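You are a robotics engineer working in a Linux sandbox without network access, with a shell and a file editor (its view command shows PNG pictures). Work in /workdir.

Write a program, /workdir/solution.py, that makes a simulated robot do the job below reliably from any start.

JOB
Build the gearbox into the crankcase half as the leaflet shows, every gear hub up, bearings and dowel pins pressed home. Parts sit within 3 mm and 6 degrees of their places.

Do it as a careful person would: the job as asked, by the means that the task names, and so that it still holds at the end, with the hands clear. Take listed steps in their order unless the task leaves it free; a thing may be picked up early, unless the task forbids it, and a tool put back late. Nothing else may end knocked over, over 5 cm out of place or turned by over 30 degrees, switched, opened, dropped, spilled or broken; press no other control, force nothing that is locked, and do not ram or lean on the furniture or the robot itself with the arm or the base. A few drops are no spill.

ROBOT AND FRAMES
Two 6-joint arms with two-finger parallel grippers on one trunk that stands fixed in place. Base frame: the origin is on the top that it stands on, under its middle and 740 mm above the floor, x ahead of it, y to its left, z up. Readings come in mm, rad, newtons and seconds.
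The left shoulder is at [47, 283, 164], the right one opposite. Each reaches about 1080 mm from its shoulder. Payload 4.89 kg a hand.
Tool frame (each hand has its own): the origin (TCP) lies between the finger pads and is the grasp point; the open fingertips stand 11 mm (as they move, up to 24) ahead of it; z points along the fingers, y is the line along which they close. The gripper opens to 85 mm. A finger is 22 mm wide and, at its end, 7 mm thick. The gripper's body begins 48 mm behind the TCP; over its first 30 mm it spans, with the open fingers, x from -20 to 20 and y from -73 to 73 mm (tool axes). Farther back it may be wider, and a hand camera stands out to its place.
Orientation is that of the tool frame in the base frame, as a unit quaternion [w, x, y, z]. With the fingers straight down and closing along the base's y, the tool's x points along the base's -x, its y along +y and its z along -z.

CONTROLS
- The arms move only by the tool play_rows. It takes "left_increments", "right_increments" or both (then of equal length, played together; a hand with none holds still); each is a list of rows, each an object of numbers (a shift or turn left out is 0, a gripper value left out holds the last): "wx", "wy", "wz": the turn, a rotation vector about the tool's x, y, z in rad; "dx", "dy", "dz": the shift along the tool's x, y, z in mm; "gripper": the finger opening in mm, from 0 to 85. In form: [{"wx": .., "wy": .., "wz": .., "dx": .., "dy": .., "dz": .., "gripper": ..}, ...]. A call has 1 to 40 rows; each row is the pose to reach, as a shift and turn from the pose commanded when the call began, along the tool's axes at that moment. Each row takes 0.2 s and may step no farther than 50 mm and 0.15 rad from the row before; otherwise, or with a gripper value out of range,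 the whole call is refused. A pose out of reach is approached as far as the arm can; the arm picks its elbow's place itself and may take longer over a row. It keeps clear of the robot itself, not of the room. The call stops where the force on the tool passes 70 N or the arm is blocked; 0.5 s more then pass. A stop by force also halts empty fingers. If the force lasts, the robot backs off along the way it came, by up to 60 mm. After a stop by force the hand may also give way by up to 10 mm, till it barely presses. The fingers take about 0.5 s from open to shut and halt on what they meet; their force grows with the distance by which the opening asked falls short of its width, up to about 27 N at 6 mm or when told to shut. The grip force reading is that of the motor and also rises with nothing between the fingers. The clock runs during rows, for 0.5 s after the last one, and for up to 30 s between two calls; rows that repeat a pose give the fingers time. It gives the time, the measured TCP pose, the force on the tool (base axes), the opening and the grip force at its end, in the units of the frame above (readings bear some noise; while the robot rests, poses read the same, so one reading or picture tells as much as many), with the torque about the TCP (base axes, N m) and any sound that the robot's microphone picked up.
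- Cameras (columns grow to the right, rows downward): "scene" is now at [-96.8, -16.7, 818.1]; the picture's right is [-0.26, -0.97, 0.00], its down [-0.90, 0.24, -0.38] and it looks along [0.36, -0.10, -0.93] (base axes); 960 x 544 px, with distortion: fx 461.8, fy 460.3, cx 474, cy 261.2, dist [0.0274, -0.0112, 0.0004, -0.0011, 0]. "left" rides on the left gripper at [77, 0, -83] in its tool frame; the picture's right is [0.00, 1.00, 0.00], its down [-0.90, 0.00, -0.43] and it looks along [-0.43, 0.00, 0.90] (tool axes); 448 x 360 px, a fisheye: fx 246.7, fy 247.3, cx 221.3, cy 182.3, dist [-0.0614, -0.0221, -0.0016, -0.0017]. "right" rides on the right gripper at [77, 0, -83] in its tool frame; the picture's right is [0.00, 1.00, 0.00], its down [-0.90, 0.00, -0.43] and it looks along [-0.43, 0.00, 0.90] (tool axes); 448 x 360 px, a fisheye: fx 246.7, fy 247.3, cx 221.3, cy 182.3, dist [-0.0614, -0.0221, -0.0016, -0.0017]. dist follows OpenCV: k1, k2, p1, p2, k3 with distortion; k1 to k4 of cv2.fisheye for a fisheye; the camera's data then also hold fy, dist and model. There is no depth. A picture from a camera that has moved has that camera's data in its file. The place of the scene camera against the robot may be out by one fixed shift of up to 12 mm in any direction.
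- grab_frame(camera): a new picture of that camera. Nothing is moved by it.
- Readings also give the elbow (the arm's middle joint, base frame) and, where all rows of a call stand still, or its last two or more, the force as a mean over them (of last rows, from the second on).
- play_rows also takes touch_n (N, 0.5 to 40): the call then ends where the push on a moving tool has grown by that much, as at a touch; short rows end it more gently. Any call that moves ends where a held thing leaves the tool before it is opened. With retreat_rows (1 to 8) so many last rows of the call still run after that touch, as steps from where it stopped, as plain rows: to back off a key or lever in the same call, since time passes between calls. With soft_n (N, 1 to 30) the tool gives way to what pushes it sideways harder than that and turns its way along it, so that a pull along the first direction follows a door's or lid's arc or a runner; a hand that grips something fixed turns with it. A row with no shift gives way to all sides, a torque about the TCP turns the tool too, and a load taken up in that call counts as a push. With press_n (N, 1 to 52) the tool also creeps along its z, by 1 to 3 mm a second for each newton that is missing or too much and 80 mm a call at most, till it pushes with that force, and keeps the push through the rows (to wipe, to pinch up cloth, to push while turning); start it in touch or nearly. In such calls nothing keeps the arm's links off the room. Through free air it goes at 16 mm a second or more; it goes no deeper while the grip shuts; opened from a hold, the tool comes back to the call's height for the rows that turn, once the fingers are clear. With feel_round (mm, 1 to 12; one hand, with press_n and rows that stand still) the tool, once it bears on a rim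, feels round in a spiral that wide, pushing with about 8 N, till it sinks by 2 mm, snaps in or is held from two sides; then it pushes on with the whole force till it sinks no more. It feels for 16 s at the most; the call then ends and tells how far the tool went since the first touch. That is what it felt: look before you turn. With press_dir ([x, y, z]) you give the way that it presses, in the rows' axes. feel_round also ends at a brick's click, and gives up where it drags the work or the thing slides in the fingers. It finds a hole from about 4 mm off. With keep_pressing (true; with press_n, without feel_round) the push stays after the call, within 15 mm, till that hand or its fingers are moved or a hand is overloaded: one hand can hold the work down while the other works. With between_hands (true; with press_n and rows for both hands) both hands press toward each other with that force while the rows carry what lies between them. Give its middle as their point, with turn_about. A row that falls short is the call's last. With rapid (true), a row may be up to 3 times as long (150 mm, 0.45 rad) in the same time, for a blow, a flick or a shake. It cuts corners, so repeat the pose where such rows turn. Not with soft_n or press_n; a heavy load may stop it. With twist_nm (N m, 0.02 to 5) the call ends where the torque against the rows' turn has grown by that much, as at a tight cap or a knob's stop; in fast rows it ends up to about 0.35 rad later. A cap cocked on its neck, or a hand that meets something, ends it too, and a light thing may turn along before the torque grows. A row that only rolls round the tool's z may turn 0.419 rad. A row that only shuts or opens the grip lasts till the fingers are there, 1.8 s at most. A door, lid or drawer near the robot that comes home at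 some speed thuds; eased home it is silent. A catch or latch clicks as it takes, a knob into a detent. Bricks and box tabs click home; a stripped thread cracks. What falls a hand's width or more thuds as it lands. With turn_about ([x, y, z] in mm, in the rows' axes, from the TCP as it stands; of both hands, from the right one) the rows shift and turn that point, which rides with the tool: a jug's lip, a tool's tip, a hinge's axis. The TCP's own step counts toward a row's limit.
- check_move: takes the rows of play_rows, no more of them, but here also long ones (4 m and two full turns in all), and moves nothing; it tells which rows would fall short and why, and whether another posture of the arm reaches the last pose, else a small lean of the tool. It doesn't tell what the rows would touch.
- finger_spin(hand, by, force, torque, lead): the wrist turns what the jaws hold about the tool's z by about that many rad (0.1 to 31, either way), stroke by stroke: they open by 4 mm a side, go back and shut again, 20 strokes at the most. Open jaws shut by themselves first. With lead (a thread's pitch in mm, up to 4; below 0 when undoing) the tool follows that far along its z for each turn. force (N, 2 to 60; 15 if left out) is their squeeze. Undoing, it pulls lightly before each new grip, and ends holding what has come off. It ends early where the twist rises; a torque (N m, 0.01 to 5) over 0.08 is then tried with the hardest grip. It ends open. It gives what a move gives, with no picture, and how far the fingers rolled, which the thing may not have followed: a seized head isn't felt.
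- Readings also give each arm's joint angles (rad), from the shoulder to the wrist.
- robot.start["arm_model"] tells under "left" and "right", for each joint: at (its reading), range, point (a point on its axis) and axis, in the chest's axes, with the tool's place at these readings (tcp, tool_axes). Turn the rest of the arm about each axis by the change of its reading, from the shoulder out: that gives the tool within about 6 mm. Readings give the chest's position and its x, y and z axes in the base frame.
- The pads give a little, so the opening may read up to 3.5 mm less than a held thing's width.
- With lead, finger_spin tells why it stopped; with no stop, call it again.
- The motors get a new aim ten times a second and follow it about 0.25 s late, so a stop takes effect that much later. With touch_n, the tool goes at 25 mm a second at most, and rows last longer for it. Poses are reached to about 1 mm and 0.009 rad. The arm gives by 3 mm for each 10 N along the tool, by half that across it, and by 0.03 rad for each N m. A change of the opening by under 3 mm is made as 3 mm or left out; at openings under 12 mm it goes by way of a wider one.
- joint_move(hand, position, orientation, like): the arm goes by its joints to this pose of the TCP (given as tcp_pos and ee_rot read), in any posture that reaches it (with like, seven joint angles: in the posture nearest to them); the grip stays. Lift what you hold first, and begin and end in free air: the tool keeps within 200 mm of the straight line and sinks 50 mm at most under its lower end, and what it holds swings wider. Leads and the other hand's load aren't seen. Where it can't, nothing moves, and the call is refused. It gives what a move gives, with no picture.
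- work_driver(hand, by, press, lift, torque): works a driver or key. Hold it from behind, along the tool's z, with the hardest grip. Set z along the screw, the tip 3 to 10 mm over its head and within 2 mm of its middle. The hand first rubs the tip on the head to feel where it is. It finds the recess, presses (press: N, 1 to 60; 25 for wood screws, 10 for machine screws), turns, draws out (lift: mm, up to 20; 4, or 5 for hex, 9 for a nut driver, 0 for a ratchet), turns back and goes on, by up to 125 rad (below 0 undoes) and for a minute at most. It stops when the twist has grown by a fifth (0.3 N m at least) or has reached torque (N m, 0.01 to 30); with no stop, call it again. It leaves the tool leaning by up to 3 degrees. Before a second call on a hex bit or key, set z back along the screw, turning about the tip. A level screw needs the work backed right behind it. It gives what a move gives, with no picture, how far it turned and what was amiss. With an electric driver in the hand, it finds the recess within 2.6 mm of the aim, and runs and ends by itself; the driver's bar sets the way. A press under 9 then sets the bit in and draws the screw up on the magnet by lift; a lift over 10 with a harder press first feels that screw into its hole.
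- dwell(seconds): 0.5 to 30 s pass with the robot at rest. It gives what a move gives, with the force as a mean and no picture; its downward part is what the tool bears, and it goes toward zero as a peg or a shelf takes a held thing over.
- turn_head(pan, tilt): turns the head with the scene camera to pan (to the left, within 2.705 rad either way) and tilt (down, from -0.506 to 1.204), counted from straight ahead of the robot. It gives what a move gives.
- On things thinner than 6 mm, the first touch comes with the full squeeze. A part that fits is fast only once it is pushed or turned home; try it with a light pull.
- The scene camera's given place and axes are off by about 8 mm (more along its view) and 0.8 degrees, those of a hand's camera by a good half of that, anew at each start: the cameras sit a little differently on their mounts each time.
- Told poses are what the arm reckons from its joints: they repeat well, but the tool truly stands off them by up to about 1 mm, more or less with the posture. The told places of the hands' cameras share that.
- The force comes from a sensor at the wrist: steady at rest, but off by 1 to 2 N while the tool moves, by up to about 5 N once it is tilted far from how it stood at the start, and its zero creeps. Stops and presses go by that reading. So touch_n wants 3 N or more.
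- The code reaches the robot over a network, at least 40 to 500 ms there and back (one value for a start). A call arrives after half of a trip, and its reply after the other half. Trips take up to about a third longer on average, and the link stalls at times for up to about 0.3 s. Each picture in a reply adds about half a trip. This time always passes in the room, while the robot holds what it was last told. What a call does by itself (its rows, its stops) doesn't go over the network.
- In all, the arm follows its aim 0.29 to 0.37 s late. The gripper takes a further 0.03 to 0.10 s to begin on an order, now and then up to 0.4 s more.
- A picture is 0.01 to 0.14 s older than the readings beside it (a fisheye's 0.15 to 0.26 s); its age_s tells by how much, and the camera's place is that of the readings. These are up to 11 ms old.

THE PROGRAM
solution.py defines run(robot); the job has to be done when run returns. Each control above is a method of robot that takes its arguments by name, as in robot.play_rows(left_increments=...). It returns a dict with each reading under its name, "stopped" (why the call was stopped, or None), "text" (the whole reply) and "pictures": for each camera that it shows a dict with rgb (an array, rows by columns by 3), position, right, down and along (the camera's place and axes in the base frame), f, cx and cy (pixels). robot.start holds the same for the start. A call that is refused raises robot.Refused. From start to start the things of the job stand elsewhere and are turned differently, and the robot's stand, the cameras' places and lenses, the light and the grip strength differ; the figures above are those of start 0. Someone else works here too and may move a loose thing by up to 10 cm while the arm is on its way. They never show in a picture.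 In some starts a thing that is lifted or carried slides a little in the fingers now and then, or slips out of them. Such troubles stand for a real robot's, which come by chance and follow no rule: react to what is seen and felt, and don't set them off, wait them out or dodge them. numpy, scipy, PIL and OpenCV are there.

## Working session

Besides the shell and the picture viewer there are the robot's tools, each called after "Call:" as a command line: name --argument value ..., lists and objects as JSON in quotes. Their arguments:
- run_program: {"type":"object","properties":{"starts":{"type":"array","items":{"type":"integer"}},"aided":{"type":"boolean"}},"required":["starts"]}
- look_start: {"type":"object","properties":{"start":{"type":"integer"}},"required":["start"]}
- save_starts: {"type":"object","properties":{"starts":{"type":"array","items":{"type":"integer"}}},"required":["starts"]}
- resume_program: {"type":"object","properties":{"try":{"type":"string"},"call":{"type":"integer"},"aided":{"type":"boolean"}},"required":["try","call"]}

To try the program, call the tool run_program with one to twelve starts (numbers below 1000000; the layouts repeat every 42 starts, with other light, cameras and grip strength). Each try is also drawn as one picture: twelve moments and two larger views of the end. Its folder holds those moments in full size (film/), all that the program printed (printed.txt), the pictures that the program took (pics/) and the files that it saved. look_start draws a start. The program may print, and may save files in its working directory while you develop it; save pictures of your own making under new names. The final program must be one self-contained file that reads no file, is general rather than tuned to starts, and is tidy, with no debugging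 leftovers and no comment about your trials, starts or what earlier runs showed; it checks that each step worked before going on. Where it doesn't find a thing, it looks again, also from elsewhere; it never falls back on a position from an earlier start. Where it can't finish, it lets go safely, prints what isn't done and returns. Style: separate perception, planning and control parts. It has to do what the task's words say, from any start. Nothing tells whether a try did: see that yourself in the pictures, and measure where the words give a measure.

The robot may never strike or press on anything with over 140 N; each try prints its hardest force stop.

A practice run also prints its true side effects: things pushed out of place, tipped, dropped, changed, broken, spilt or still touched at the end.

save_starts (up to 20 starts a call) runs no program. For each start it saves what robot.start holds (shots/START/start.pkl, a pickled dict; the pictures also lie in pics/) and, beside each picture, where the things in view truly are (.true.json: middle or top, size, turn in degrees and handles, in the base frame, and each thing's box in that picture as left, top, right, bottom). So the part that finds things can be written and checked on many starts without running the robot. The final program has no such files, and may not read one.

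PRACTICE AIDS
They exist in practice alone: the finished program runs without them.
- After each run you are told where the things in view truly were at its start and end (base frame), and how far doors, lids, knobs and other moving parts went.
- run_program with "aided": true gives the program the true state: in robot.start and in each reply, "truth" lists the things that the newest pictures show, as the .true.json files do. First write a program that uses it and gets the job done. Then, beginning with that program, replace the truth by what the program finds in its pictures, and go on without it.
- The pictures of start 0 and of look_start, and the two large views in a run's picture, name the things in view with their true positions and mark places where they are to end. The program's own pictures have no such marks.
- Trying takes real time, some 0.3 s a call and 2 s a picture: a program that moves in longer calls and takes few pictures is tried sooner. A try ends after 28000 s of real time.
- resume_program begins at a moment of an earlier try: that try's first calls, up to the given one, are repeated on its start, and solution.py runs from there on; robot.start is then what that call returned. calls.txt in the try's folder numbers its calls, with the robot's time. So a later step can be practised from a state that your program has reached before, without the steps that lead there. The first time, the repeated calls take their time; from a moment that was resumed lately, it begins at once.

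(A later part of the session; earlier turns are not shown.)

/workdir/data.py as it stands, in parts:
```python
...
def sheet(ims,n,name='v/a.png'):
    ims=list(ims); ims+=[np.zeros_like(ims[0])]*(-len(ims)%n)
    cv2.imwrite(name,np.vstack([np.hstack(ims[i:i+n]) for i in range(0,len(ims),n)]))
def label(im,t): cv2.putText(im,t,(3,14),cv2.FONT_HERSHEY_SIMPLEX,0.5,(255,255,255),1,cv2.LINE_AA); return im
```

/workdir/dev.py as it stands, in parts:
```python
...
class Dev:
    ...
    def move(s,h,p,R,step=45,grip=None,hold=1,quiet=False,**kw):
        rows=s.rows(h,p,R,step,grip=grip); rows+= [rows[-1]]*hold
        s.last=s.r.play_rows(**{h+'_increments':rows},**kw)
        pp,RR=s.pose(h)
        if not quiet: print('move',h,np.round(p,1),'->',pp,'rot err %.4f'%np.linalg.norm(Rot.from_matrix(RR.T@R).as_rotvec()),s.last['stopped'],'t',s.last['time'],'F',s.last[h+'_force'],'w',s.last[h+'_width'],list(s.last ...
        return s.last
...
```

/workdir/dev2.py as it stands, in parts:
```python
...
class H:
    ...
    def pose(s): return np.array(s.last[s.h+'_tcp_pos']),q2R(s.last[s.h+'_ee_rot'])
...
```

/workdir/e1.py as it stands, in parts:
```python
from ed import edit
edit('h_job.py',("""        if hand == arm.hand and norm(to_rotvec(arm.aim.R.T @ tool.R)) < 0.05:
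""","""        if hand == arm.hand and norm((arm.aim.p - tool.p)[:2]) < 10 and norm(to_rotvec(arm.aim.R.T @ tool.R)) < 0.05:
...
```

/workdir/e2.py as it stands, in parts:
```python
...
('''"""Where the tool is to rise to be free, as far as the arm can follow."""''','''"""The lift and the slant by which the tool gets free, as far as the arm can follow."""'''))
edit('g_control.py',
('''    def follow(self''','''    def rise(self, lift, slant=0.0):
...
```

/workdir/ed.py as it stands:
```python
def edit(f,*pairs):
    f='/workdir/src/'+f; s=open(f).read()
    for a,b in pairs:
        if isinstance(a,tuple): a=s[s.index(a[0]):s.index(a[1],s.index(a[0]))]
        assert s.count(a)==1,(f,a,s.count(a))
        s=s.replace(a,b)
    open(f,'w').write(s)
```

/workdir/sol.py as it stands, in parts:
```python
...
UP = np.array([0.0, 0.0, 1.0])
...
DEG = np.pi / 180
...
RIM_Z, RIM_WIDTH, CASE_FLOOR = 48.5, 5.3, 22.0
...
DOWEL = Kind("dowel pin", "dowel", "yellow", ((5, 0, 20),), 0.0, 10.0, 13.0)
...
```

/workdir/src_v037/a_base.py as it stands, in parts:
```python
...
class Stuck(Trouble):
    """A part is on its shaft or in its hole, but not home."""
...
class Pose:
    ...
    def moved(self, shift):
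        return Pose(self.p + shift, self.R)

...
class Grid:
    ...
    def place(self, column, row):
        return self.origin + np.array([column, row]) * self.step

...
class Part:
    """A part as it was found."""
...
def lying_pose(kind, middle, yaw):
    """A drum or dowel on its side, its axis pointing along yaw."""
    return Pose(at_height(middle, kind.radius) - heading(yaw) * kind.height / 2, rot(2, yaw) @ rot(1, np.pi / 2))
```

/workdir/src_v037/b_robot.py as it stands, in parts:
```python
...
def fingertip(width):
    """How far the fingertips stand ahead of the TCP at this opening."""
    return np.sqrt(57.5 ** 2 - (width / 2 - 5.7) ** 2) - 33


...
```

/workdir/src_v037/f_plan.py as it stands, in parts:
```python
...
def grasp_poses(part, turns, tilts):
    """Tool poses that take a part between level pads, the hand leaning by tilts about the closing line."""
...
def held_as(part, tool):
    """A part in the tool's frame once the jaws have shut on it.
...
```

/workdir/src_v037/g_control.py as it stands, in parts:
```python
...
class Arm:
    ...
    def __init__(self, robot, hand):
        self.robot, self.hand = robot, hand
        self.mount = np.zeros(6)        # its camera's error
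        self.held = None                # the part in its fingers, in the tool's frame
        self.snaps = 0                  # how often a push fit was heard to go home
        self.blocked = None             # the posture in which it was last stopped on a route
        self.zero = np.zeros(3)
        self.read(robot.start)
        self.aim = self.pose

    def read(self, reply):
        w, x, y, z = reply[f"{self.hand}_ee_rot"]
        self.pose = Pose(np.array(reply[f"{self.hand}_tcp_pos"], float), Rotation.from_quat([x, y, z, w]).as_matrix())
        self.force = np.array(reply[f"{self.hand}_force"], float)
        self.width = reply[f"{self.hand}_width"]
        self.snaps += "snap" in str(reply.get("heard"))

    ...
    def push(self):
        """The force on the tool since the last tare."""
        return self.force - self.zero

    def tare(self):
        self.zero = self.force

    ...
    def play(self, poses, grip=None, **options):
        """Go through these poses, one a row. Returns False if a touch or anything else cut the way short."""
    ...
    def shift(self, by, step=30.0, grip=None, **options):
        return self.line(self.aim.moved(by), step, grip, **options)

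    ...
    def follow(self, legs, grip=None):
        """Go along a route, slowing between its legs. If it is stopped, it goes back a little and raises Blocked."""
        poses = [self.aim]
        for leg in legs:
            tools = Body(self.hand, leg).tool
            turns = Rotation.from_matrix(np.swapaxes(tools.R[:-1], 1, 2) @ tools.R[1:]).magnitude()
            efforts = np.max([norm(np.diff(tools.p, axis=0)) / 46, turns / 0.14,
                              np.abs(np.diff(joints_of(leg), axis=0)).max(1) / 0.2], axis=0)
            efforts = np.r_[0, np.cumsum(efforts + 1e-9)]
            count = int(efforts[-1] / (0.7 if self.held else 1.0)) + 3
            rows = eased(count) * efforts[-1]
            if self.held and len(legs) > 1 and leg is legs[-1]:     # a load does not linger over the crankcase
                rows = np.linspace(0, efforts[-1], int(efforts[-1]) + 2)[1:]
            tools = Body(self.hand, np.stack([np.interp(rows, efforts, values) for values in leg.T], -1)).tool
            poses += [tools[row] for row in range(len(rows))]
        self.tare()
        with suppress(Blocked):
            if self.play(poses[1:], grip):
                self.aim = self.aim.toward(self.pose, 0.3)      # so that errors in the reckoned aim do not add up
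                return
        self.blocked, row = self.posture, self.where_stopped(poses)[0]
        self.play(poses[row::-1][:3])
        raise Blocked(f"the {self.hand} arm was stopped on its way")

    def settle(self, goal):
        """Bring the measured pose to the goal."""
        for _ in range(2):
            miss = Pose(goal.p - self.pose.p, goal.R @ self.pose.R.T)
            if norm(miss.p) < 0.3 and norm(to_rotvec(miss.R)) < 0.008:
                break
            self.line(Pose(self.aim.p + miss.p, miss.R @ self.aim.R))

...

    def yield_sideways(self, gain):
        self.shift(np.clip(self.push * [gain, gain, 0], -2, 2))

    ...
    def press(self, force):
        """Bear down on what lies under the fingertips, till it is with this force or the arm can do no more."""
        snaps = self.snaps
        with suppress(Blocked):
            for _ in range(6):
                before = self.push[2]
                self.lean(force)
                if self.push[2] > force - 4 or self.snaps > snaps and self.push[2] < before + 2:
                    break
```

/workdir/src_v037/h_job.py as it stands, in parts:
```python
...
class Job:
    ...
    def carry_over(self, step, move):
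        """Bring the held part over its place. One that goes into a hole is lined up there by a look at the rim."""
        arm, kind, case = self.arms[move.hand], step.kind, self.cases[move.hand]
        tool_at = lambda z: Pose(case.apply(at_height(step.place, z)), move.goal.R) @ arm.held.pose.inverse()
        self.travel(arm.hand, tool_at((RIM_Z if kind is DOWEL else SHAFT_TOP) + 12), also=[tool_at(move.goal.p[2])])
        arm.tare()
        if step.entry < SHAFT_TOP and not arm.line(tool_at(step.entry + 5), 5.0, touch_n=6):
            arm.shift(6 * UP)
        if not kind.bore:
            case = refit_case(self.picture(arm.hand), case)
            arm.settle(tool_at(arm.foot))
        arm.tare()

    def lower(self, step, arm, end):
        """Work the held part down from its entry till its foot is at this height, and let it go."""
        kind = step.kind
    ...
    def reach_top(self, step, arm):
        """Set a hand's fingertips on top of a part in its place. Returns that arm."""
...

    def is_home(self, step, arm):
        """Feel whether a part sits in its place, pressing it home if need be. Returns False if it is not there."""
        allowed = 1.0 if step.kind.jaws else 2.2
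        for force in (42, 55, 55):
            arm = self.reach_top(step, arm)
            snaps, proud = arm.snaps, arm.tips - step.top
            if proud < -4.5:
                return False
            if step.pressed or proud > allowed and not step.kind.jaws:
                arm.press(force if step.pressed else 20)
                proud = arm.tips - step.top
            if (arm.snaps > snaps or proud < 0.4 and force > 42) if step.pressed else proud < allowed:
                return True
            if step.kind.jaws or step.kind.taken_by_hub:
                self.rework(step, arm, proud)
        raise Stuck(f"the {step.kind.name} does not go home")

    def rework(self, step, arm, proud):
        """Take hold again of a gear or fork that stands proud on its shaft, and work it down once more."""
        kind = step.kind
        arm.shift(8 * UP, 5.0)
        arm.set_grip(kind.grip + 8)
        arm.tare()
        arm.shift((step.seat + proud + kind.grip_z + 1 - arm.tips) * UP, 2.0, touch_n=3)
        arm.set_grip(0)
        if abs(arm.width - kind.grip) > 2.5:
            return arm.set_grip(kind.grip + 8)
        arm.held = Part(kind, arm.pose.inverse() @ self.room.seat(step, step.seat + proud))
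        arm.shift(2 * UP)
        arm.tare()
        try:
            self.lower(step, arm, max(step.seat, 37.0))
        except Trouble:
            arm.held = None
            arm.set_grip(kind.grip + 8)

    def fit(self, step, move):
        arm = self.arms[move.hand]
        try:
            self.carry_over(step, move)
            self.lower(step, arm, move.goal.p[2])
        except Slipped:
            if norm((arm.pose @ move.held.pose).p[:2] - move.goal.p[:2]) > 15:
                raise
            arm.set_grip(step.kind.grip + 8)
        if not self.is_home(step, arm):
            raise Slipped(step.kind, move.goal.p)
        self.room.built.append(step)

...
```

View /workdir/v/a.png

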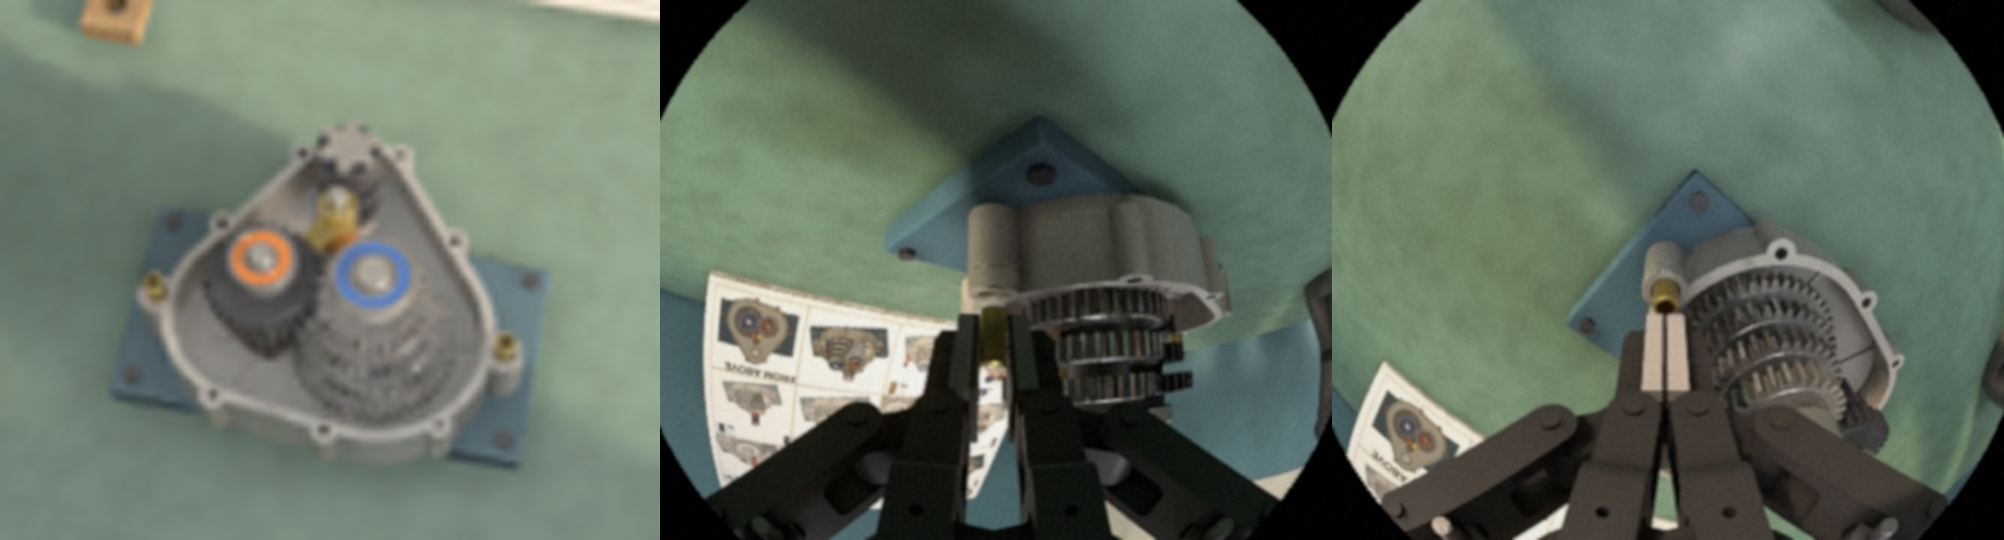

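```bash
cd /workdir && python - <<'E'
from devrun import *
p=Part(DOWEL,lying_pose(DOWEL,np.array([0,0,0.]),0.))
for t in (-55,-45,-35,35,45,55):
    g=grasp_poses(p,np.array([0.]),np.array([t*DEG]))[0]; h=held_as(p,g); print(t,h.middle,h.pose.R[:,2]*100,fingertip(10))
E
python - <<'E'
import cv2,numpy as np
d='/workdir/runs/037_start157/pics/'
ims=[cv2.resize(cv2.imread(d+f'{n}_left.png')[80:300,110:330],(440,440),interpolation=cv2.INTER_CUBIC) for n in (628,630,640)]
d='/workdir/runs/038_start157/pics/'
ims+=[cv2.resize(cv2.imread(d+f'{n}_left.png')[80:300,110:330],(440,440),interpolation=cv2.INTER_CUBIC) for n in (659,)]
cv2.imwrite('/workdir/v/a.png',np.hstack(ims))
E
cat /workdir/src/c_picture.py
```

```text
-55 [ 4.4  0.  27.4] [ 57.4   0.  -81.9] 24.49573897255344
-45 [ 3.2  0.  27. ] [ 70.7   0.  -70.7] 24.49573897255344
-35 [ 1.5  0.  26.5] [ 81.9   0.  -57.4] 24.49573897255344
35 [-1.5  0.  26.5] [-81.9   0.  -57.4] 24.49573897255344
45 [-3.2  0.  27. ] [-70.7   0.  -70.7] 24.49573897255344
55 [-4.4  0.  27.4] [-57.4   0.  -81.9] 24.49573897255344


# ======================================================================================
# Perception
# ======================================================================================

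# From the logarithms of red, green and blue to brightness, greenness and warmth.
SHADES = np.array([[0.3, 0.5, 0.2], [-1.0, 2.0, -1.0], [1.0, 0.0, -1.0]], np.float32).T


class Picture:
    """A picture with its camera: maps points of the room to pixels."""

    def __init__(self, data):
        self.rgb = np.asarray(data["rgb"], np.float32)
        self.focal = np.array([data["f"], data.get("fy", data["f"])], float)
        self.centre = np.array([data["cx"], data["cy"]], float)
        self.dist = np.array(data.get("dist", np.zeros(5)), float)
        self.fisheye = data.get("model") == "fisheye"
        u, _, v = np.linalg.svd(np.array([data["right"], data["down"], data["along"]], float).T)
        self.told = self.pose = Pose(np.array(data["position"], float), u @ v)
        self.shades = np.log(self.rgb + 12) @ SHADES
        self.usable = np.ones(self.rgb.shape[:2], np.uint8)
        if self.fisheye:
            rows, columns = np.indices(self.usable.shape)
            outer = np.hypot(columns - self.centre[0], rows - self.centre[1]) > 0.92 * self.centre[0]
            self.usable[outer & (blur(self.rgb.max(2), 1) < 9)] = 0
            self.usable = cv2.erode(self.usable, np.ones((9, 9), np.uint8))

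    @cached_property
    def colours(self):
        return colour_maps(self)

    @cached_property
    def grains(self):
        """The doubled direction across the edge at each pixel, the longer the plainer it is: sharp, and blurred."""
        gx, gy = (cv2.Sobel(self.shades * np.float32([1, 0.5, 0.5]), -1, *way, scale=0.125) for way in ((1, 0), (0, 1)))
        sums = blur(np.stack([gx * gx - gy * gy, 2 * gx * gy, gx * gx + gy * gy], -1).sum(2), 0.8)
        grain = sums[..., :2] / (sums[..., 2:] + 0.001) * self.usable[..., None]
        return [blur(grain, 0.4), blur(grain, 1.1)]

    def correct(self, mount):
        """Allow for the camera's error on its mount: a shift and a turn in its own axes."""
        self.pose = self.told @ Pose(mount[:3], from_rotvec(mount[3:]))
        return self

    def project(self, points):
        local = (np.asarray(points, float) - self.pose.p) @ self.pose.R
        x, y, z, k = local[..., 0], local[..., 1], local[..., 2], self.dist
        if self.fisheye:
            radius = np.hypot(x, y) + 1e-9
            angle = np.minimum(np.arctan2(radius, z), 1.35)
            a2 = angle ** 2
            scale = angle * (1 + a2 * (k[0] + a2 * (k[1] + a2 * (k[2] + a2 * k[3])))) / radius
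            u, v = x * scale, y * scale
        else:
            z = np.maximum(z, np.hypot(x, y) / 1.6 + 1e-9)
            x, y = x / z, y / z
            r2 = x * x + y * y
            gain = 1 + r2 * (k[0] + r2 * (k[1] + r2 * k[4]))
            u = x * gain + 2 * k[2] * x * y + k[3] * (r2 + 2 * x * x)
            v = y * gain + k[2] * (r2 + 2 * y * y) + 2 * k[3] * x * y
        return np.stack([u, v], -1) * self.focal + self.centre

    def sample(self, image, points, how=cv2.INTER_LINEAR):
        """Values of an image of this picture's size at an (n, m, 3) array of points."""
        return cv2.remap(image, self.project(points).astype(np.float32), None, how)

    def pixel_size(self, points):
        """About how many mm of a level face one pixel spans at these points."""
        rays = points - self.pose.p
        return norm(rays) ** 1.5 / np.sqrt(np.maximum(-rays[..., 2], 1)) / self.focal[0]

    def sees(self, points):
        return self.sample(self.usable, points, cv2.INTER_NEAREST) > 0

    def hide(self, centres, radii):
        """Mark what these balls cover as not to be used."""
        rays = centres - self.pose.p
        far = norm(rays)
        rays, spread = rays / far[:, None], np.arcsin(np.minimum(radii / far, 1))
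        ahead = (np.arccos(rays @ self.pose.R[:, 2]) - spread < 1.1) & (radii < 0.9 * far)
        across = np.cross(rays, self.pose.R[:, 0] + 0.01)
        across /= norm(across)[:, None]
        rings = circle(1.0, 12)[:, :2] @ np.stack([across, np.cross(rays, across)], 1)
        rings = rays[:, None] * np.cos(spread)[:, None, None] + rings * np.sin(spread)[:, None, None]
        for ring in self.project(self.pose.p + 100 * rings[ahead]):
            cv2.fillConvexPoly(self.usable, cv2.convexHull(ring.astype(np.int32)), 0)

    def covered(self, solids):
        """The pixels that these convex solids cover, each given by its corners."""
        mask = np.zeros_like(self.usable)
        for corners in solids:
            cv2.fillConvexPoly(mask, cv2.convexHull(self.project(corners).astype(np.int32)), 1)
        return mask.astype(np.float32)

    def onto_level(self, points, z=0.0):
        """Where points appear on the level plane at height z."""
        eye = self.pose.p
        rays = np.asarray(points, float) - eye
        return eye + rays * (z - eye[2]) / np.minimum(rays[..., 2:], -1.0)


def blur(image, sigma):
    return cv2.GaussianBlur(image, (0, 0), sigma)


def peak(scores):
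    """The highest score of a map and its place, between cells."""
    row, column = np.unravel_index(np.argmax(scores), scores.shape)
    place = np.array([column, row], float)
    for axis, line in enumerate((scores[row, max(column - 1, 0):column + 2],
                                 scores[max(row - 1, 0):row + 2, column])):
        if len(line) == 3 and line[0] + line[2] < 2 * line[1]:
            place[axis] += 0.5 * (line[0] - line[2]) / (line[0] + line[2] - 2 * line[1])
    return float(scores[row, column]), place


def best_shift(picture, shapes, grid, reach):
    """The level shift, within reach, at which painted shapes of free colours explain most of a picture's edges.

    Returns the share that they explain, and the shift.
    """
    cells = int(reach / grid.step)
    points = grid.widened(cells).points()
    seen = picture.sees(points).astype(np.float32)
    pixel, broad = picture.pixel_size(points[len(points) // 2, 0]) / grid.step, 2.5 / grid.step
    shades = picture.sample(picture.shades, points) * seen[..., None]
    shades = (shades - blur(shades, broad) / (blur(seen, broad)[..., None] + 1e-6)) * seen[..., None]
    masks = [blur(mask, 0.8 * pixel) for mask in grid.paint(shapes, max(label for label, _ in shapes))]
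    masks = np.array([mask - blur(mask, broad) for mask in masks])
    inner = (slice(cells, -cells),) * 2
    flat = (masks * seen[inner]).reshape(len(masks), -1)
    unmix = np.linalg.inv(flat @ flat.T + 0.3 / grid.step ** 2 * np.eye(len(masks)))
    sums = np.array([[cv2.matchTemplate(shade, mask, cv2.TM_CCORR) for mask in masks] for shade in cv2.split(shades)])
    explained, place = peak(np.einsum("cixy,ij,cjxy->xy", sums, unmix, sums))
    return explained / (np.sum(shades[inner] ** 2) + 1e-6), at_height((place - cells) * grid.step, 0)


# ---- the crankcase

RIM_MATCH = 0.22    # the least score of a rim that is truly there


def rim_shapes(case):
    """The rim as seen from above: 1 its bright face, 2 the inside, 3 the bolt holes, 4 the dowel holes."""
    discs = lambda label, places, radius: [(label, circle(radius)[:, :2] + place) for place in places]
    shapes = ([(1, rim_outline()), (2, rim_outline(RIM_WIDTH))] + discs(1, BOLT_HOLES, 6.6) + discs(1, DOWEL_HOLES, 9.5)
              + discs(3, BOLT_HOLES, 2.6) + discs(4, DOWEL_HOLES, 5.3))
    return [(label, outline @ case.R[:2, :2].T + case.p[:2]) for label, outline in shapes]


def find_rim(picture, middle, half, yaws, step):
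    """How well the rim matches at best in one picture, and the crankcase's pose there."""
    ridges = lambda image: blur(image, 1.0 / step) - blur(image, 4.0 / step)
    grid = Grid(middle, np.add(half, 122), step, RIM_Z)
    points = grid.points()
    detail = ridges(np.log(picture.sample(picture.rgb.mean(2), points) + 8))
    detail = (np.tanh(detail / 0.06) * picture.sees(points)).astype(np.float32)
    best = (-1.0, None)
    for yaw in yaws:
        pattern = ridges(Grid((0, 0), 122, step).paint(rim_shapes(level_pose(0, 0, yaw)), 1)[0])
        score, place = peak(cv2.matchTemplate(detail, pattern / np.abs(pattern).sum(), cv2.TM_CCORR))
        if score > best[0]:
            best = (score, level_pose(*grid.place(*(place + len(pattern) // 2)), yaw))
    return best


def find_bosses(picture, case, reach):
    """The rim's bosses near where this pose of the crankcase puts them: their places in the case and their pixels."""
    places, pixels, shapes = [], [], rim_shapes(case)
    for hole in BOLT_HOLES + DOWEL_HOLES:
        centre = case.apply(at_height(hole, RIM_Z))
        if picture.sees((centre + circle(7.0, 12))[None]).all():
            grid = Grid(centre, 11 if hole in DOWEL_HOLES else 9, 0.4, RIM_Z)
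            share, shift = best_shift(picture, shapes, grid, reach)
            if share > 0.55 and np.abs(shift).max() < reach - 0.5:
                places.append(at_height(hole, RIM_Z))
                pixels.append(picture.project(centre + shift))
    return np.array(places), np.array(pixels)


def calibrate(pictures, case):
    """A hand camera's error on its mount and the crankcase's pose, from views of the rim all round."""
    rims = lambda mount: [find_rim(picture.correct(mount), case.p, 35, [case.yaw], 1.5) for picture in pictures]
    mount = max((np.r_[0, 0, depth, 0, 0, 0.0] for depth in range(-15, 16, 5)),
                key=lambda mount: sum(score for score, _ in rims(mount)))
    poses = [pose for _, pose in rims(mount)]
    for reach in (4.0, 2.5, 2.0):
        seen = [(picture, *find_bosses(picture.correct(mount), pose, reach)) for picture, pose in zip(pictures, poses)]
        seen = [view for view in seen if len(view[1]) >= 3]
        if len(seen) < 3:
            raise Trouble("the crankcase's rim is not seen well enough")

        def errors(values):
            pose = level_pose(*values[6:])
            misses = [picture.correct(values[:6]).project(pose.apply(places)) - pixels
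                      for picture, places, pixels in seen]
            return np.r_[np.concatenate(misses).ravel(), values[:3] / 10, values[3:6] / 0.015]

        fit = least_squares(errors, np.r_[mount, case.p[:2], case.yaw], loss="soft_l1", f_scale=0.5,
                            x_scale=[1, 1, 1, 0.005, 0.005, 0.005, 1, 1, 0.01])
        mount, case = fit.x[:6], level_pose(*fit.x[6:])
        poses = [case] * len(pictures)
    if np.median(np.abs(fit.fun)) > 0.7:
        raise Trouble("the views of the crankcase's rim disagree")
    return mount, case


def refit_case(picture, case):
    """The crankcase's pose as this one picture shows it, which takes out the arm's small errors."""
    places, pixels = find_bosses(picture, case, 3.0)
    if len(places) < 3:
        return case
    errors = lambda values: np.r_[(picture.project((case @ level_pose(*values)).apply(places)) - pixels).ravel(),
                                  values / [6, 6, 0.01, 4]]
    fit = least_squares(errors, np.zeros(4), loss="soft_l1", f_scale=0.4, x_scale=[1, 1, 0.01, 1])
    return case @ level_pose(*fit.x)
```

View /workdir/v/a.png

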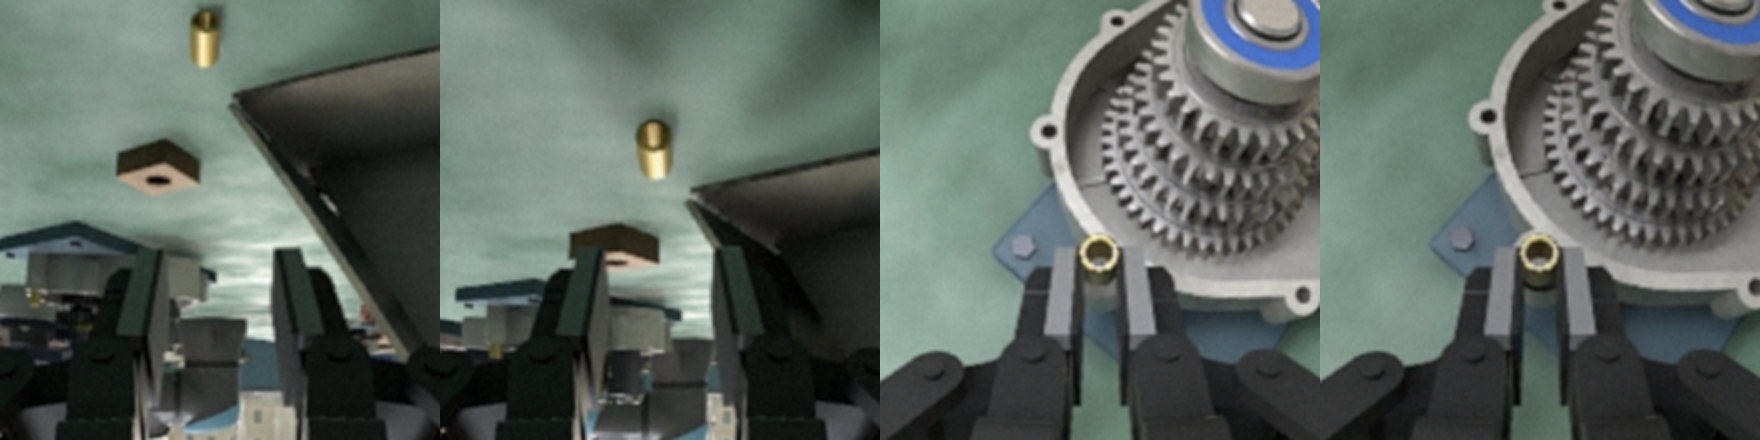

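```bash
cd /workdir && python - <<'E'
from ed import edit
edit('g_control.py',
("""    def yield_sideways(self, gain):""",
'''    def feel_foot(self, aside, level):
        """Touch a face at this level, a little aside, with the held part, to learn how high in the fingers it sits."""
        start = self.aim
        self.shift(aside)
        self.tare()
        if not self.shift((level - 5 - self.foot) * UP, 1.5, touch_n=3):
            self.held = replace(self.held, pose=self.held.pose.moved((level - self.foot) * self.pose.R[2]))
        self.play([start.moved(aside), start, start])

    def yield_sideways(self, gain):'''))
edit('h_job.py',
("""            arm.settle(tool_at(arm.foot))
        arm.tare()
""","""            arm.settle(tool_at(arm.foot))
        if kind is DOWEL:       # its hole is shallow, so there must be no doubt whether it is in or on the boss
            arm.feel_foot(6 * np.sign(step.place[1]) * case.R[:, 1], RIM_Z)
        arm.tare()
"""),
(("    def is_home(self","    def rework(self"),
'''    def is_home(self, step, arm):
        """Feel whether a part sits in its place, pressing it home if need be. Returns False if it is not there."""
        kind = step.kind
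        allowed = 0.5 if step.pressed else 1.0 if kind.jaws else 2.2
        low, high = (-0.7, 5.0) if kind is DOWEL else (-4.5, np.inf)    # one that lies on its boss is but 1.5 mm lower
        snapped = lambda: step.pressed and any(each.snapped for each in self.arms.values())
        for force in (42, 55, 55):
            arm = self.reach_top(step, arm)
            proud = arm.tips - step.top
            if not low < proud < high and not snapped():
                return False
            if step.pressed:
                arm.press(force)
            elif proud > allowed and not kind.jaws:
                arm.press(20)
                proud = arm.tips - step.top
            if snapped() or proud < allowed and (force > 42 or not step.pressed):
                return True
            if kind.jaws or kind.taken_by_hub:
                self.rework(step, arm, proud)
        raise Stuck(f"the {kind.name} does not go home")

'''),
("""        arm = self.arms[move.hand]
        try:
            self.carry_over(step, move)""","""        arm = self.arms[move.hand]
        for each in self.arms.values():
            each.snapped = False
        try:
            self.carry_over(step, move)"""))
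edit('g_control.py',
("        self.snaps = 0                  # how often a push fit was heard to go home\n","        self.snapped = False            # whether a push fit was heard to go home\n"),
("""        self.snaps += "snap" in str(reply.get("heard"))""","""        self.snapped |= "snap" in str(reply.get("heard"))"""),
("""        snaps = self.snaps
        with suppress(Blocked):""","""        with suppress(Blocked):"""),
("self.snaps > snaps and self.push[2] < before + 2","self.snapped and self.push[2] < before + 2"))
E
cat ed.py; python build.py && python lint.py; sed -n 1,322p src/b_robot.py | sed -n '150,322p'; cat runs/037_start154/printed.txt runs/037_start155/printed.txt
```

```text
def edit(f,*pairs):
    f='/workdir/src/'+f; s=open(f).read()
    for a,b in pairs:
        if isinstance(a,tuple): a=s[s.index(a[0]):s.index(a[1],s.index(a[0]))]
        assert s.count(a)==1,(f,a,s.count(a))
        s=s.replace(a,b)
    open(f,'w').write(s)
unused def run


def lowest(balls):
    centres, radii = balls
    return (centres[..., 2] - radii).min(-1)


def capsule_gap(balls, capsules):
    """The least distance between balls and capsules; both may vary from posture to posture."""
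    centres, radii = balls
    gap = np.inf
    for start, end, radius in capsules:
        start = np.asarray(start, float)[..., None, :]
        axis, offset = np.asarray(end, float)[..., None, :] - start, centres - start
        share = np.clip(np.sum(offset * axis, -1) / np.sum(axis * axis, -1), 0, 1)
        gap = np.minimum(gap, (norm(offset - share[..., None] * axis) - radii).min(-1) - radius)
    return gap


def foot_gap(balls):
    """How far balls are outside the bulge round either arm's foot, which the robot lets no hand enter."""
    centres, radii = balls
    out = np.hypot(centres[..., 0] - SHOULDER_AT[0], np.abs(centres[..., 1]) - SHOULDER_AT[1])
    return (np.hypot(np.maximum(out - 50, 0), centres[..., 2] - 55) - radii).min(-1) - 51


def box_distance(points, low, high):
    outside = np.maximum(np.subtract(low, points), np.subtract(points, high))
    return norm(np.maximum(outside, 0)) + np.minimum(outside.max(-1), 0)


def prism_distance(sideways, above):
    return np.where((sideways > 0) & (above > 0), np.hypot(sideways, above), np.maximum(sideways, above))


class Room:
    """What stands round the robot. The furniture is fixed against the crankcase."""

    WALLS = (((440, -2000, -900), (900, 2000, 2000)),           # behind the table
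             ((-2000, 775, -900), (900, 1200, 2000)),           # to the left
             ((-2000, 370, -900), (-340, 1200, 240)))           # tool cabinet
    FURNITURE = WALLS + (((-2000, 370, -900), (-620, 1200, 520)),   # tool box on the cabinet
                         ((-70, -1500, -50), (240, -470, 35)),      # parts of the neighbouring job
                         ((-70, -1500, -50), (240, -740, 110)),
                         ((215, -1500, -50), (440, -650, 280)))     # its leaflet
    OUTLINE = Grid((20, 0), 200, 1.0)

    def __init__(self, case):
        self.case = case
        self.leaflet_from_case = level_pose(215, -15)   # until it is found, it counts as wide and near
        self.leaflet_half = 280.0
        self.loose = []                                 # parts on the table
        self.doubted = []                               # sightings that came to nothing
        self.built = []                                 # steps that are done
        inside = (self.OUTLINE.paint([(1, rim_outline())], 1)[0] > 0.5).astype(np.uint8)
        self.rim = (cv2.distanceTransform(1 - inside, cv2.DIST_L2, 0) - cv2.distanceTransform(inside, cv2.DIST_L2, 0))

    @property
    def leaflet(self):
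        """The pose of the middle of the leaflet's foot."""
        return self.case @ self.leaflet_from_case

    def safe_height(self, point):
        """The height from which a hand over this point is free to go its way."""
        x, y, _ = self.case.inverse().apply(point)
        return SHAFT_TOP + 10 if -60 < x < 130 and abs(y) < 65 else TRAVEL_FLOOR + 3

    def seat(self, step, z=None, turn=0.0):
        """The pose of a step's part over its place, its foot at height z."""
        z = step.seat if z is None else z
        turn = np.asarray(turn, float)
        place = self.case.apply(at_height(step.place, z))
        return Pose(place + np.zeros(turn.shape + (3,)), rot(2, self.case.yaw + step.yaw + turn))

    def table_grid(self, step):
        return Grid(self.case.apply([40, 150, 0]), (410, 640), step, 8.0)

    def on_table(self, points):
        """Which points are on the part of the table that belongs to this job."""
        x, y, _ = np.moveaxis(self.case.inverse().apply(points), -1, 0)
        return (x > -355) & (x < 425) & (y < 760) & ((y > -485) | (x < -70))

    def solids(self):
        """The crankcase and the leaflet as convex pieces, each given by its corners."""
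        prism = lambda outline, top: np.vstack([np.c_[outline[:, :2], np.full(len(outline), z)] for z in (0, top)])
        pieces = [prism(rim_outline(-3), RIM_Z), prism(np.array([(-42, -110), (-42, 104), (70, 104), (70, -110)]), 16)]
        pieces += [prism(circle(radius, 12)[:, :2] + place, top) for place, radius, top in
                   ((THIN, 28, SHAFT_TOP), (THICK, 30, SHAFT_TOP), (RAIL, 9, RAIL_TOP), (SOCKET, 16, RAIL_TOP),
                    (DOWEL_HOLES[0], 10, 62), (DOWEL_HOLES[1], 10, 62))]
        tent = [(x, side * (self.leaflet_half + 6), z) for side in (-1, 1) for x, z in ((-8, 0), (134, 270), (200, 0))]
        return [self.case.apply(piece) for piece in pieces] + [self.leaflet.apply(tent)]

    def parts(self):
        return self.loose + [Part(step.kind, self.seat(step)) for step in self.built]

    def columns(self, skip=None):
        posts = [(THIN, 7.5, SHOULDER), (THIN, 6, SHAFT_TOP), (THICK, 10, SHOULDER), (THICK, 8.5, SHAFT_TOP),
                 (THIN, 13, 26), (THICK, 16, 26), (RAIL, 5, RAIL_TOP), (SOCKET, 13, SOCKET_TOP)]
        posts += [(hole, 7, RIM_Z) for hole in BOLT_HOLES] + [(hole, 9.5, RIM_Z) for hole in DOWEL_HOLES]
        found = [(*self.case.apply(at_height(place, 0))[:2], radius, top) for place, radius, top in posts]
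        for part in self.parts():
            if part is not skip:
                found += part.columns()
        return np.array(found)

    def bare_round(self, points, skip=None):
        """How far the table is bare round points on it."""
        local = self.case.inverse().apply(points) * [1, 1, 0]
        gaps = [norm(points[..., :2] - (x, y)) - radius for x, y, radius, _ in self.columns(skip)]
        gaps += [norm(local[..., :2] - (x, y)) - radius for x, y, radius in RIM_CIRCLES]
        return np.min(gaps + [box_distance(local, *BASE_PLATE), self.leaflet_distance(points * [1, 1, 0])], axis=0)

    def leaflet_distance(self, points):
        x, y, z = np.moveaxis(self.leaflet.inverse().apply(points), -1, 0)
        face = np.maximum(0.45 * z - 0.89 * x, z - 270)
        return prism_distance(np.abs(y) - self.leaflet_half, face)

    def furniture_gap(self, balls):
        centres, radii = balls
        local = self.case.inverse().apply(centres)
        gaps = [box_distance(local, low, high) for low, high in self.FURNITURE]
        gaps += [self.leaflet_distance(centres), centres[..., 2], box_distance(centres, *MAST_PLATE) + 8]
        return (np.min(gaps, axis=0) - radii).min(-1)

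    def things_gap(self, balls, skip=None):
        """The least distance of balls from the table and what stands on it."""
        centres, radii = balls
        gaps = np.minimum(centres[..., 2], self.leaflet_distance(centres) - 4)
        low = centres[..., 2] - radii < SHAFT_TOP + 40
        if low.any():
            points = centres[low]
            local = self.case.inverse().apply(points)
            cells = np.clip(np.round(local[:, :2] - self.OUTLINE.origin), 0, len(self.rim) - 1).astype(int)
            wall = self.rim[cells[:, 1], cells[:, 0]]
            near = np.min([prism_distance(np.maximum(wall, -wall - RIM_WIDTH), points[:, 2] - RIM_Z),
                           prism_distance(wall, points[:, 2] - CASE_FLOOR),
                           box_distance(local, *BASE_PLATE),
                           box_distance(points, *MAST_PLATE) - 5], axis=0)
            least, most = points.min(0) - 60, points.max(0) + 60
            for x, y, radius, top in self.columns(skip):
                if least[0] < x + radius and x - radius < most[0] and least[1] < y + radius and y - radius < most[1]:
                    sideways = np.hypot(points[:, 0] - x, points[:, 1] - y) - radius
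                    near = np.minimum(near, prism_distance(sideways, points[:, 2] - top))
            gaps[low] = np.minimum(gaps[low], near)
        return (gaps - radii).min(-1)

    def hand_gap(self, tool, width, held=None, skip=None):
        """The room to spare for the gripper and its load."""
        centres, radii = hand_and_load(tool, width, held)
        local = self.case.inverse().apply(centres)
        walls = [(box_distance(local, low, high) - radii).min(-1) - 10 for low, high in self.WALLS]
        return np.min([self.things_gap((centres, radii), skip), foot_gap(hand_and_load(tool, width)), *walls], axis=0)

    def arm_gap(self, hand, posture, idle=None):
        """The arm's room to spare from itself, the mast, the furniture and the other arm (given its posture)."""
        body = Body(hand, posture)
        far, wrists = body.balls(5), body.balls(1, 7)
        gaps = [reach_gap(posture),
                capsule_gap(far, body.links[:3]) - ARM_GAP,
                capsule_gap(body.balls(4, 5), body.links[:2]) - ARM_GAP,
                capsule_gap(body.balls(8), body.links[4:5]) - ARM_GAP,
                capsule_gap(body.balls(1), MAST) - MAST_GAP,
                capsule_gap(body.balls(2, 3), MAST) - UPPER_ARM_GAP,
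                self.furniture_gap(wrists) - ROOM_GAP,
                self.furniture_gap(body.balls(7, 10)) - 4,
                self.things_gap(body.balls(2, 7)) - 15,
                self.arms_gap(hand, body.balls(1), idle)]
        return np.min(gaps, axis=0)

    @staticmethod
    def arms_gap(hand, balls, idle):
        links = Body(other(hand), np.array([0, 300, 300, 0, 1.5, 0.]) if idle is None else idle).links
        return capsule_gap(balls, links[:1] if idle is None else links) - ARM_GAP
the shift drum is not where it was; trying again
the left arm has no way there; trying again
the shift drum is not where it was; trying again
the left arm has no way there; trying again
the left arm has no way there; trying again
the shift drum is not where it was; trying again
the shift drum is not where it was; trying again
The gearbox is built.
the narrow shift fork has slipped out; trying again
the small ball bearing is not where it was; trying again
the small ball bearing is not where it was; trying again
the small ball bearing is not where it was; trying again
the small ball bearing is not where it was; trying again
the small ball bearing lies otherwise than thought; trying again
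The gearbox is built.
```

```bash
cd /workdir && sed -n 1,200p src/d_parts.py; ls runs/037_start155/pics/*.png | wc -l; ls runs/037_start155/pics/*.png | xargs -n1 basename | tail -45 | tr '\n' ' '
```

```text
# ---- the parts

AKIN = {"black": ["silver"], "metal": ["silver"], "silver": ["metal"]}      # faces that may show a colour too


def ramp(values, low, high):
    return np.clip((values - low) / (high - low), 0, 1)


def colour_maps(picture):
    """How surely each pixel is of each of the parts' colours, judged against the green table round it."""
    shades, usable = blur(picture.shades, 0.6), picture.usable > 0
    small = lambda image: cv2.resize(image, None, fx=0.25, fy=0.25, interpolation=cv2.INTER_AREA)
    spread = lambda image: cv2.resize(blur(image, 3) + 0.1 * blur(image, 14), usable.shape[::-1])
    greenish = usable & (shades[..., 1] > 0.17)
    table = np.median(shades[greenish], axis=0) if greenish.any() else np.zeros(3)
    for darkest in (-1.0, -0.35):
        bright, green, warm = np.moveaxis(shades - table, -1, 0)
        bare = (usable & (np.abs(green) < 0.11) & (np.abs(warm) < 0.2) & (bright > darkest)).astype(np.float32) + 1e-5
        table = spread(small(shades * bare[..., None])) / spread(small(bare))[..., None]
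    bright, green, warm = np.moveaxis(shades - table, -1, 0)
    grey, tinted = ramp(-green, 0.08, 0.2), ramp(warm, 0.22, 0.48)
    neutral = (1 - tinted) * ramp(warm, -0.4, -0.22)
    reddish = ramp(-green, 0.0, 0.12)
    glare = ramp(picture.rgb.min(2), 190, 240)
    return {"black": neutral * np.maximum(grey * ramp(-bright, -0.3, 0.1), ramp(-bright, 0.35, 0.7)),
            "silver": neutral * grey * ramp(bright, -0.4, 0.0),
            "metal": neutral * np.maximum(grey, ramp(-bright, 0.35, 0.7)),
            "orange": np.maximum(tinted * reddish, 0.6 * glare),
            "yellow": np.maximum(tinted * (1 - reddish), 0.6 * glare),
            "blue": grey * ramp(-warm, 0.2, 0.4)}


def faces(part, eye):
    """What the eye sees of a part, from the back on: (colour or None, points, whether to take their hull)."""
    kind, colour = part.kind, part.kind.colour
    disc = lambda paint, radius, z: (paint, circle(radius) + z * UP, False)
    wall = lambda paint, radius, low, high: (paint, np.vstack([circle(radius) + z * UP for z in (low, high)]), True)
    radius, top = kind.radius, kind.height
    above = (eye - part.middle) @ part.pose.R[:, 2] > 0
    end, order = (top, 1) if above else (0, -1)
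    shiny = "metal" if part.askew else None     # an upright bright wall mirrors the table
    if kind.family == "gear":
        hub, face = kind.slices[1][0], 10 * above
        side = colour if colour == "black" else shiny
        colour = side or colour
        teeth = [wall(None, radius + 0.8, 0, 10), wall(side, radius - 1.4, 0, 10),
                 disc(None, radius + 1.0, face), disc(colour, radius - 1.0, face)]
        pieces = [teeth, [wall(side, hub, 10, top), disc(colour, hub, top)]]
        return sum(pieces[::order], []) + [disc(None if colour == "black" else "steel", kind.bore, end)]
    if kind.family == "bearing":
        ring = 0.22 * (radius - kind.bore)
        return [wall(shiny, radius, 0, top), disc(shiny or "steel", radius, end), disc(colour, radius - ring, end),
                disc("steel", kind.bore + 1.3 * ring, end), disc("steel", kind.bore, end)]
    if kind.jaws:
        blade = [blade_outline(kind) + z * UP for z in np.linspace(0, FORK_BLADE, 3)[::order]]
        pieces = [[(paint, layer, False) for paint, layer in zip((None, None, colour), blade)],
                  [wall(colour if part.askew else None, radius, 0, top), disc(colour, radius, top)]]
        return sum(pieces[::order], []) + [disc(None, kind.bore, end)]
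    if kind is DRUM:
        spigot, body, crown = kind.slices
        if part.lying or part.askew:
            far, near = (spigot, crown)[::order]        # the end that faces the eye mirrors the table
            return [wall("silver", *far), wall("metal", *body), wall("silver", *near), disc(None, near[0], end)]
        star = circle(1.0, 48) * np.tile([15.2, 14.6, 11.0, 9.8, 9.4, 9.8, 11.0, 14.6], 6)[:, None] + top * UP
        return [wall(None, *spigot), wall("metal", *body), disc("metal", radius, body[2]), ("silver", star, False)]
    if kind is BLOCK:
        square = circle(kind.grip / np.sqrt(2), 4) @ rot(2, np.pi / 4)
        return [(None, np.vstack([square, square + top * UP]), True), (colour, square + top * UP, False),
                disc(None, kind.bore, top)]
    return [wall(None, radius, 0, top), wall(colour, radius - 1.2, 0, top)]


def face_level(part):
    """The height of a part's most telling face."""
    if part.lying or part.askew:
        return part.middle[2]
    return part.pose.p[2] + (FORK_BLADE if part.kind.jaws else 10.0 if part.kind.family == "gear" else part.kind.height)


def outlines(picture, part, step):
    """A part's faces as the camera would see them: their colours, numbered outlines, and a grid round them."""
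    level, paints, shapes = face_level(part), [], []
    for paint, points, hull in faces(part, picture.pose.p):
        outline = picture.onto_level(part.pose.apply(points), level)[:, :2]
        paints.append(paint)
        shapes.append((len(paints), cv2.convexHull(outline.astype(np.float32))[:, 0] if hull else outline))
    points = np.vstack([outline for _, outline in shapes])
    return paints, shapes, Grid((points.min(0) + points.max(0)) / 2, np.ptp(points, axis=0) / 2 + 6, step, level)


def colour_fit(picture, part, reach, step):
    """How well a part's colours fit and end at its outline: a map of its level shifts within reach, in such steps."""
    paints, shapes, grid = outlines(picture, part, step)
    masks = grid.paint(shapes, len(paints))
    area = lambda *chosen: sum(mask for mask, paint in zip(masks, paints) if paint in chosen)
    cells = int(reach / grid.step) + 1
    points = grid.widened(cells).points()
    seen = picture.sees(points).astype(np.float32)
    total = lambda image, weights: cv2.matchTemplate(image, weights, cv2.TM_CCORR)
    colours = set(paints) & set(picture.colours)
    fit, in_view = 0.0, 1.0
    for colour in colours:
        own, allowed = area(colour), area(colour, None, *AKIN.get(colour, ()))
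        found = picture.sample(picture.colours[colour], points) * seen
        inside, outside = own * (1.04 - blur(own, 2.0 / grid.step)), (1 - allowed) * blur(allowed, 2.2 / grid.step)
        for sign, weights in ((1, inside), (-1, outside)):
            visible = total(seen, weights) + 1e-3
            fit = fit + sign * total(found, weights) / visible / len(colours)
            in_view = np.minimum(in_view, visible / (weights.sum() + 1e-3))
    return (fit * ramp(in_view, 0.25, 0.6)).astype(np.float32)


def match_colours(picture, part, reach):
    """The part, shifted within reach to where its colours fit best; that fit is its score."""
    pixel = picture.pixel_size(part.middle)
    step = float(np.clip(0.8 * pixel, 0.7, 1.4))
    fit = colour_fit(picture, part, reach, step)
    score, place = peak(fit)
    return replace(part, pose=part.pose.moved(at_height((place - len(fit) // 2) * step, 0)), score=score, pixel=pixel)


def resting(kind, middle, yaw=0.0, lying=False):
    """A part on the table with its middle over this point."""
    if lying:
        return Part(kind, lying_pose(kind, middle, yaw))
    return Part(kind, level_pose(*(at_height(middle, 0) - 24 * bool(kind.jaws) * heading(yaw))[:2], yaw))


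def turned(part, angle):
    """The part turned about the upright through its middle."""
    return replace(part, pose=Pose(part.middle, rot(2, angle)) @ part.pose.moved(-part.middle))


def search(picture, kind, middle, reach):
    """The best match for a kind of part near a point, however it is turned."""
    tries = []
    if kind is not DOWEL:
        tries += [resting(kind, middle, yaw) for yaw in TURNS[:max(kind.period // 10, 1)]]
    if kind in (DOWEL, DRUM):
        tries += [resting(kind, middle, yaw, lying=True) for yaw in TURNS[:18 if kind is DOWEL else 36:2]]
    best = max((match_colours(picture, part, reach) for part in tries), key=lambda part: part.score)
    if best.score < 0.15:
        return best
    ways = [best, turned(best, np.pi)] if kind is DRUM and best.lying else [best]
    return max((follow_up(picture, part, 6.0, 9 * DEG) for part in ways), key=lambda part: part.score)


def follow_up(picture, part, reach, swing):
    """The best match for a part near its present pose."""
    angles = np.linspace(-swing, swing, 2 * int(swing / (4 * DEG)) + 1) if part.shows_yaw else [0.0]
    return max((match_colours(picture, turned(part, angle), reach) for angle in angles), key=lambda part: part.score)


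def sharpen(picture, part, reach=2.5):
    """The part's pose to a fraction of a pixel, from its edges; its score is the share of them that it explains."""
    def shifted(part):
        _, shapes, grid = outlines(picture, part, 0.4)
        share, shift = best_shift(picture, shapes, grid, reach)
        return replace(part, pose=part.pose.moved(shift), score=share)

    if part.shows_yaw:
        for swing in np.array([3.0, 1.0]) * (DEG if part.kind.jaws else 2.5 * DEG):
            tries = [shifted(turned(part, angle)) for angle in (-swing, 0, swing)]
            place = peak(np.array([[each.score for each in tries]]))[1][0]
            part = turned(tries[round(place)], (place - round(place)) * swing)
    return shifted(part)


def recognise(picture, part, reach):
    """The part as a close picture shows it near where it is thought to lie; None if it is not there."""
    kind = part.kind
    # A standing dowel looks much like a lying one, so it counts as standing only just where it was stood.
    found = match_colours(picture, part, 5.0) if kind is DOWEL and not part.lying else None
    if found is None or not found.sure:
        found = search(picture, kind, part.middle, reach)
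    rivals = [search(picture, rival, found.middle, 5.0) for rival in KINDS
              if rival is not kind and rival.colour == kind.colour and rival.family in (kind.family, "block")]
    if found.score < max([0.48 if kind is DRUM and not found.lying else 0.4] + [rival.score for rival in rivals]):
        return None
    found = replace(sharpen(picture, found), score=found.score)
    return turned(found, np.pi) if kind is DOWEL and found.lying and np.cos(found.yaw - part.yaw) < 0 else found


# ---- the table as a whole

def open_table(picture, room, grid, coarsest=3.6, covered=()):
    """The cells of a grid that a picture shows finely enough, hidden by neither robot, crankcase nor leaflet."""
    hulls = [cv2.convexHull(np.float32(picture.onto_level(solid, grid.z)[:, :2]))[:, 0] for solid in room.solids()]
    hulls += [picture.onto_level(circle(radius + 5, 16) + [x, y, z], grid.z)[:, :2]
              for part in covered for x, y, radius, top in part.columns() for z in np.linspace(0, top, 3)]
    hidden = grid.paint([(1, np.clip(hull, -3e4, 3e4)) for hull in hulls], 1)[0] > 0
    points = grid.points()
    return picture.sees(points) & (picture.pixel_size(points) < coarsest) & ~hidden & room.on_table(points)


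def patches(picture, room, colour, known, coarsest):
    """Patches of a colour on the open table, beside the known parts, as (middle, length, area)."""
79
221_right.png 242_right.png 244_right.png 264_right.png 267_right.png 278_right.png 281_right.png 283_right.png 285_right.png 288_right.png 290_right.png 315_right.png 317_right.png 338_right.png 340_right.png 362_right.png 364_right.png 373_right.png 389_right.png 391_right.png 396_right.png 399_scene.png 401_right.png 403_right.png 405_right.png 409_scene.png 411_right.png 414_right.png 417_scene.png 419_right.png 421_right.png 424_right.png 426_right.png 439_right.png 441_right.png 463_right.png 465_right.png 492_left.png 494_left.png 504_left.png 515_right.png 525_right.png 527_right.png 539_right.png 549_right.png 
```

```bash
cd /workdir && python - <<'E'
import cv2,numpy as np
from data import sheet,label
d='runs/037_start155/pics/'
names='396_right 399_scene 401_right 403_right 405_right 411_right 414_right 419_right 421_right 424_right 426_right 439_right'.split()
sheet([label(cv2.resize(cv2.imread(d+n+'.png'),(448,360)),n) for n in names],4)
E
```

```text
(no output)
```

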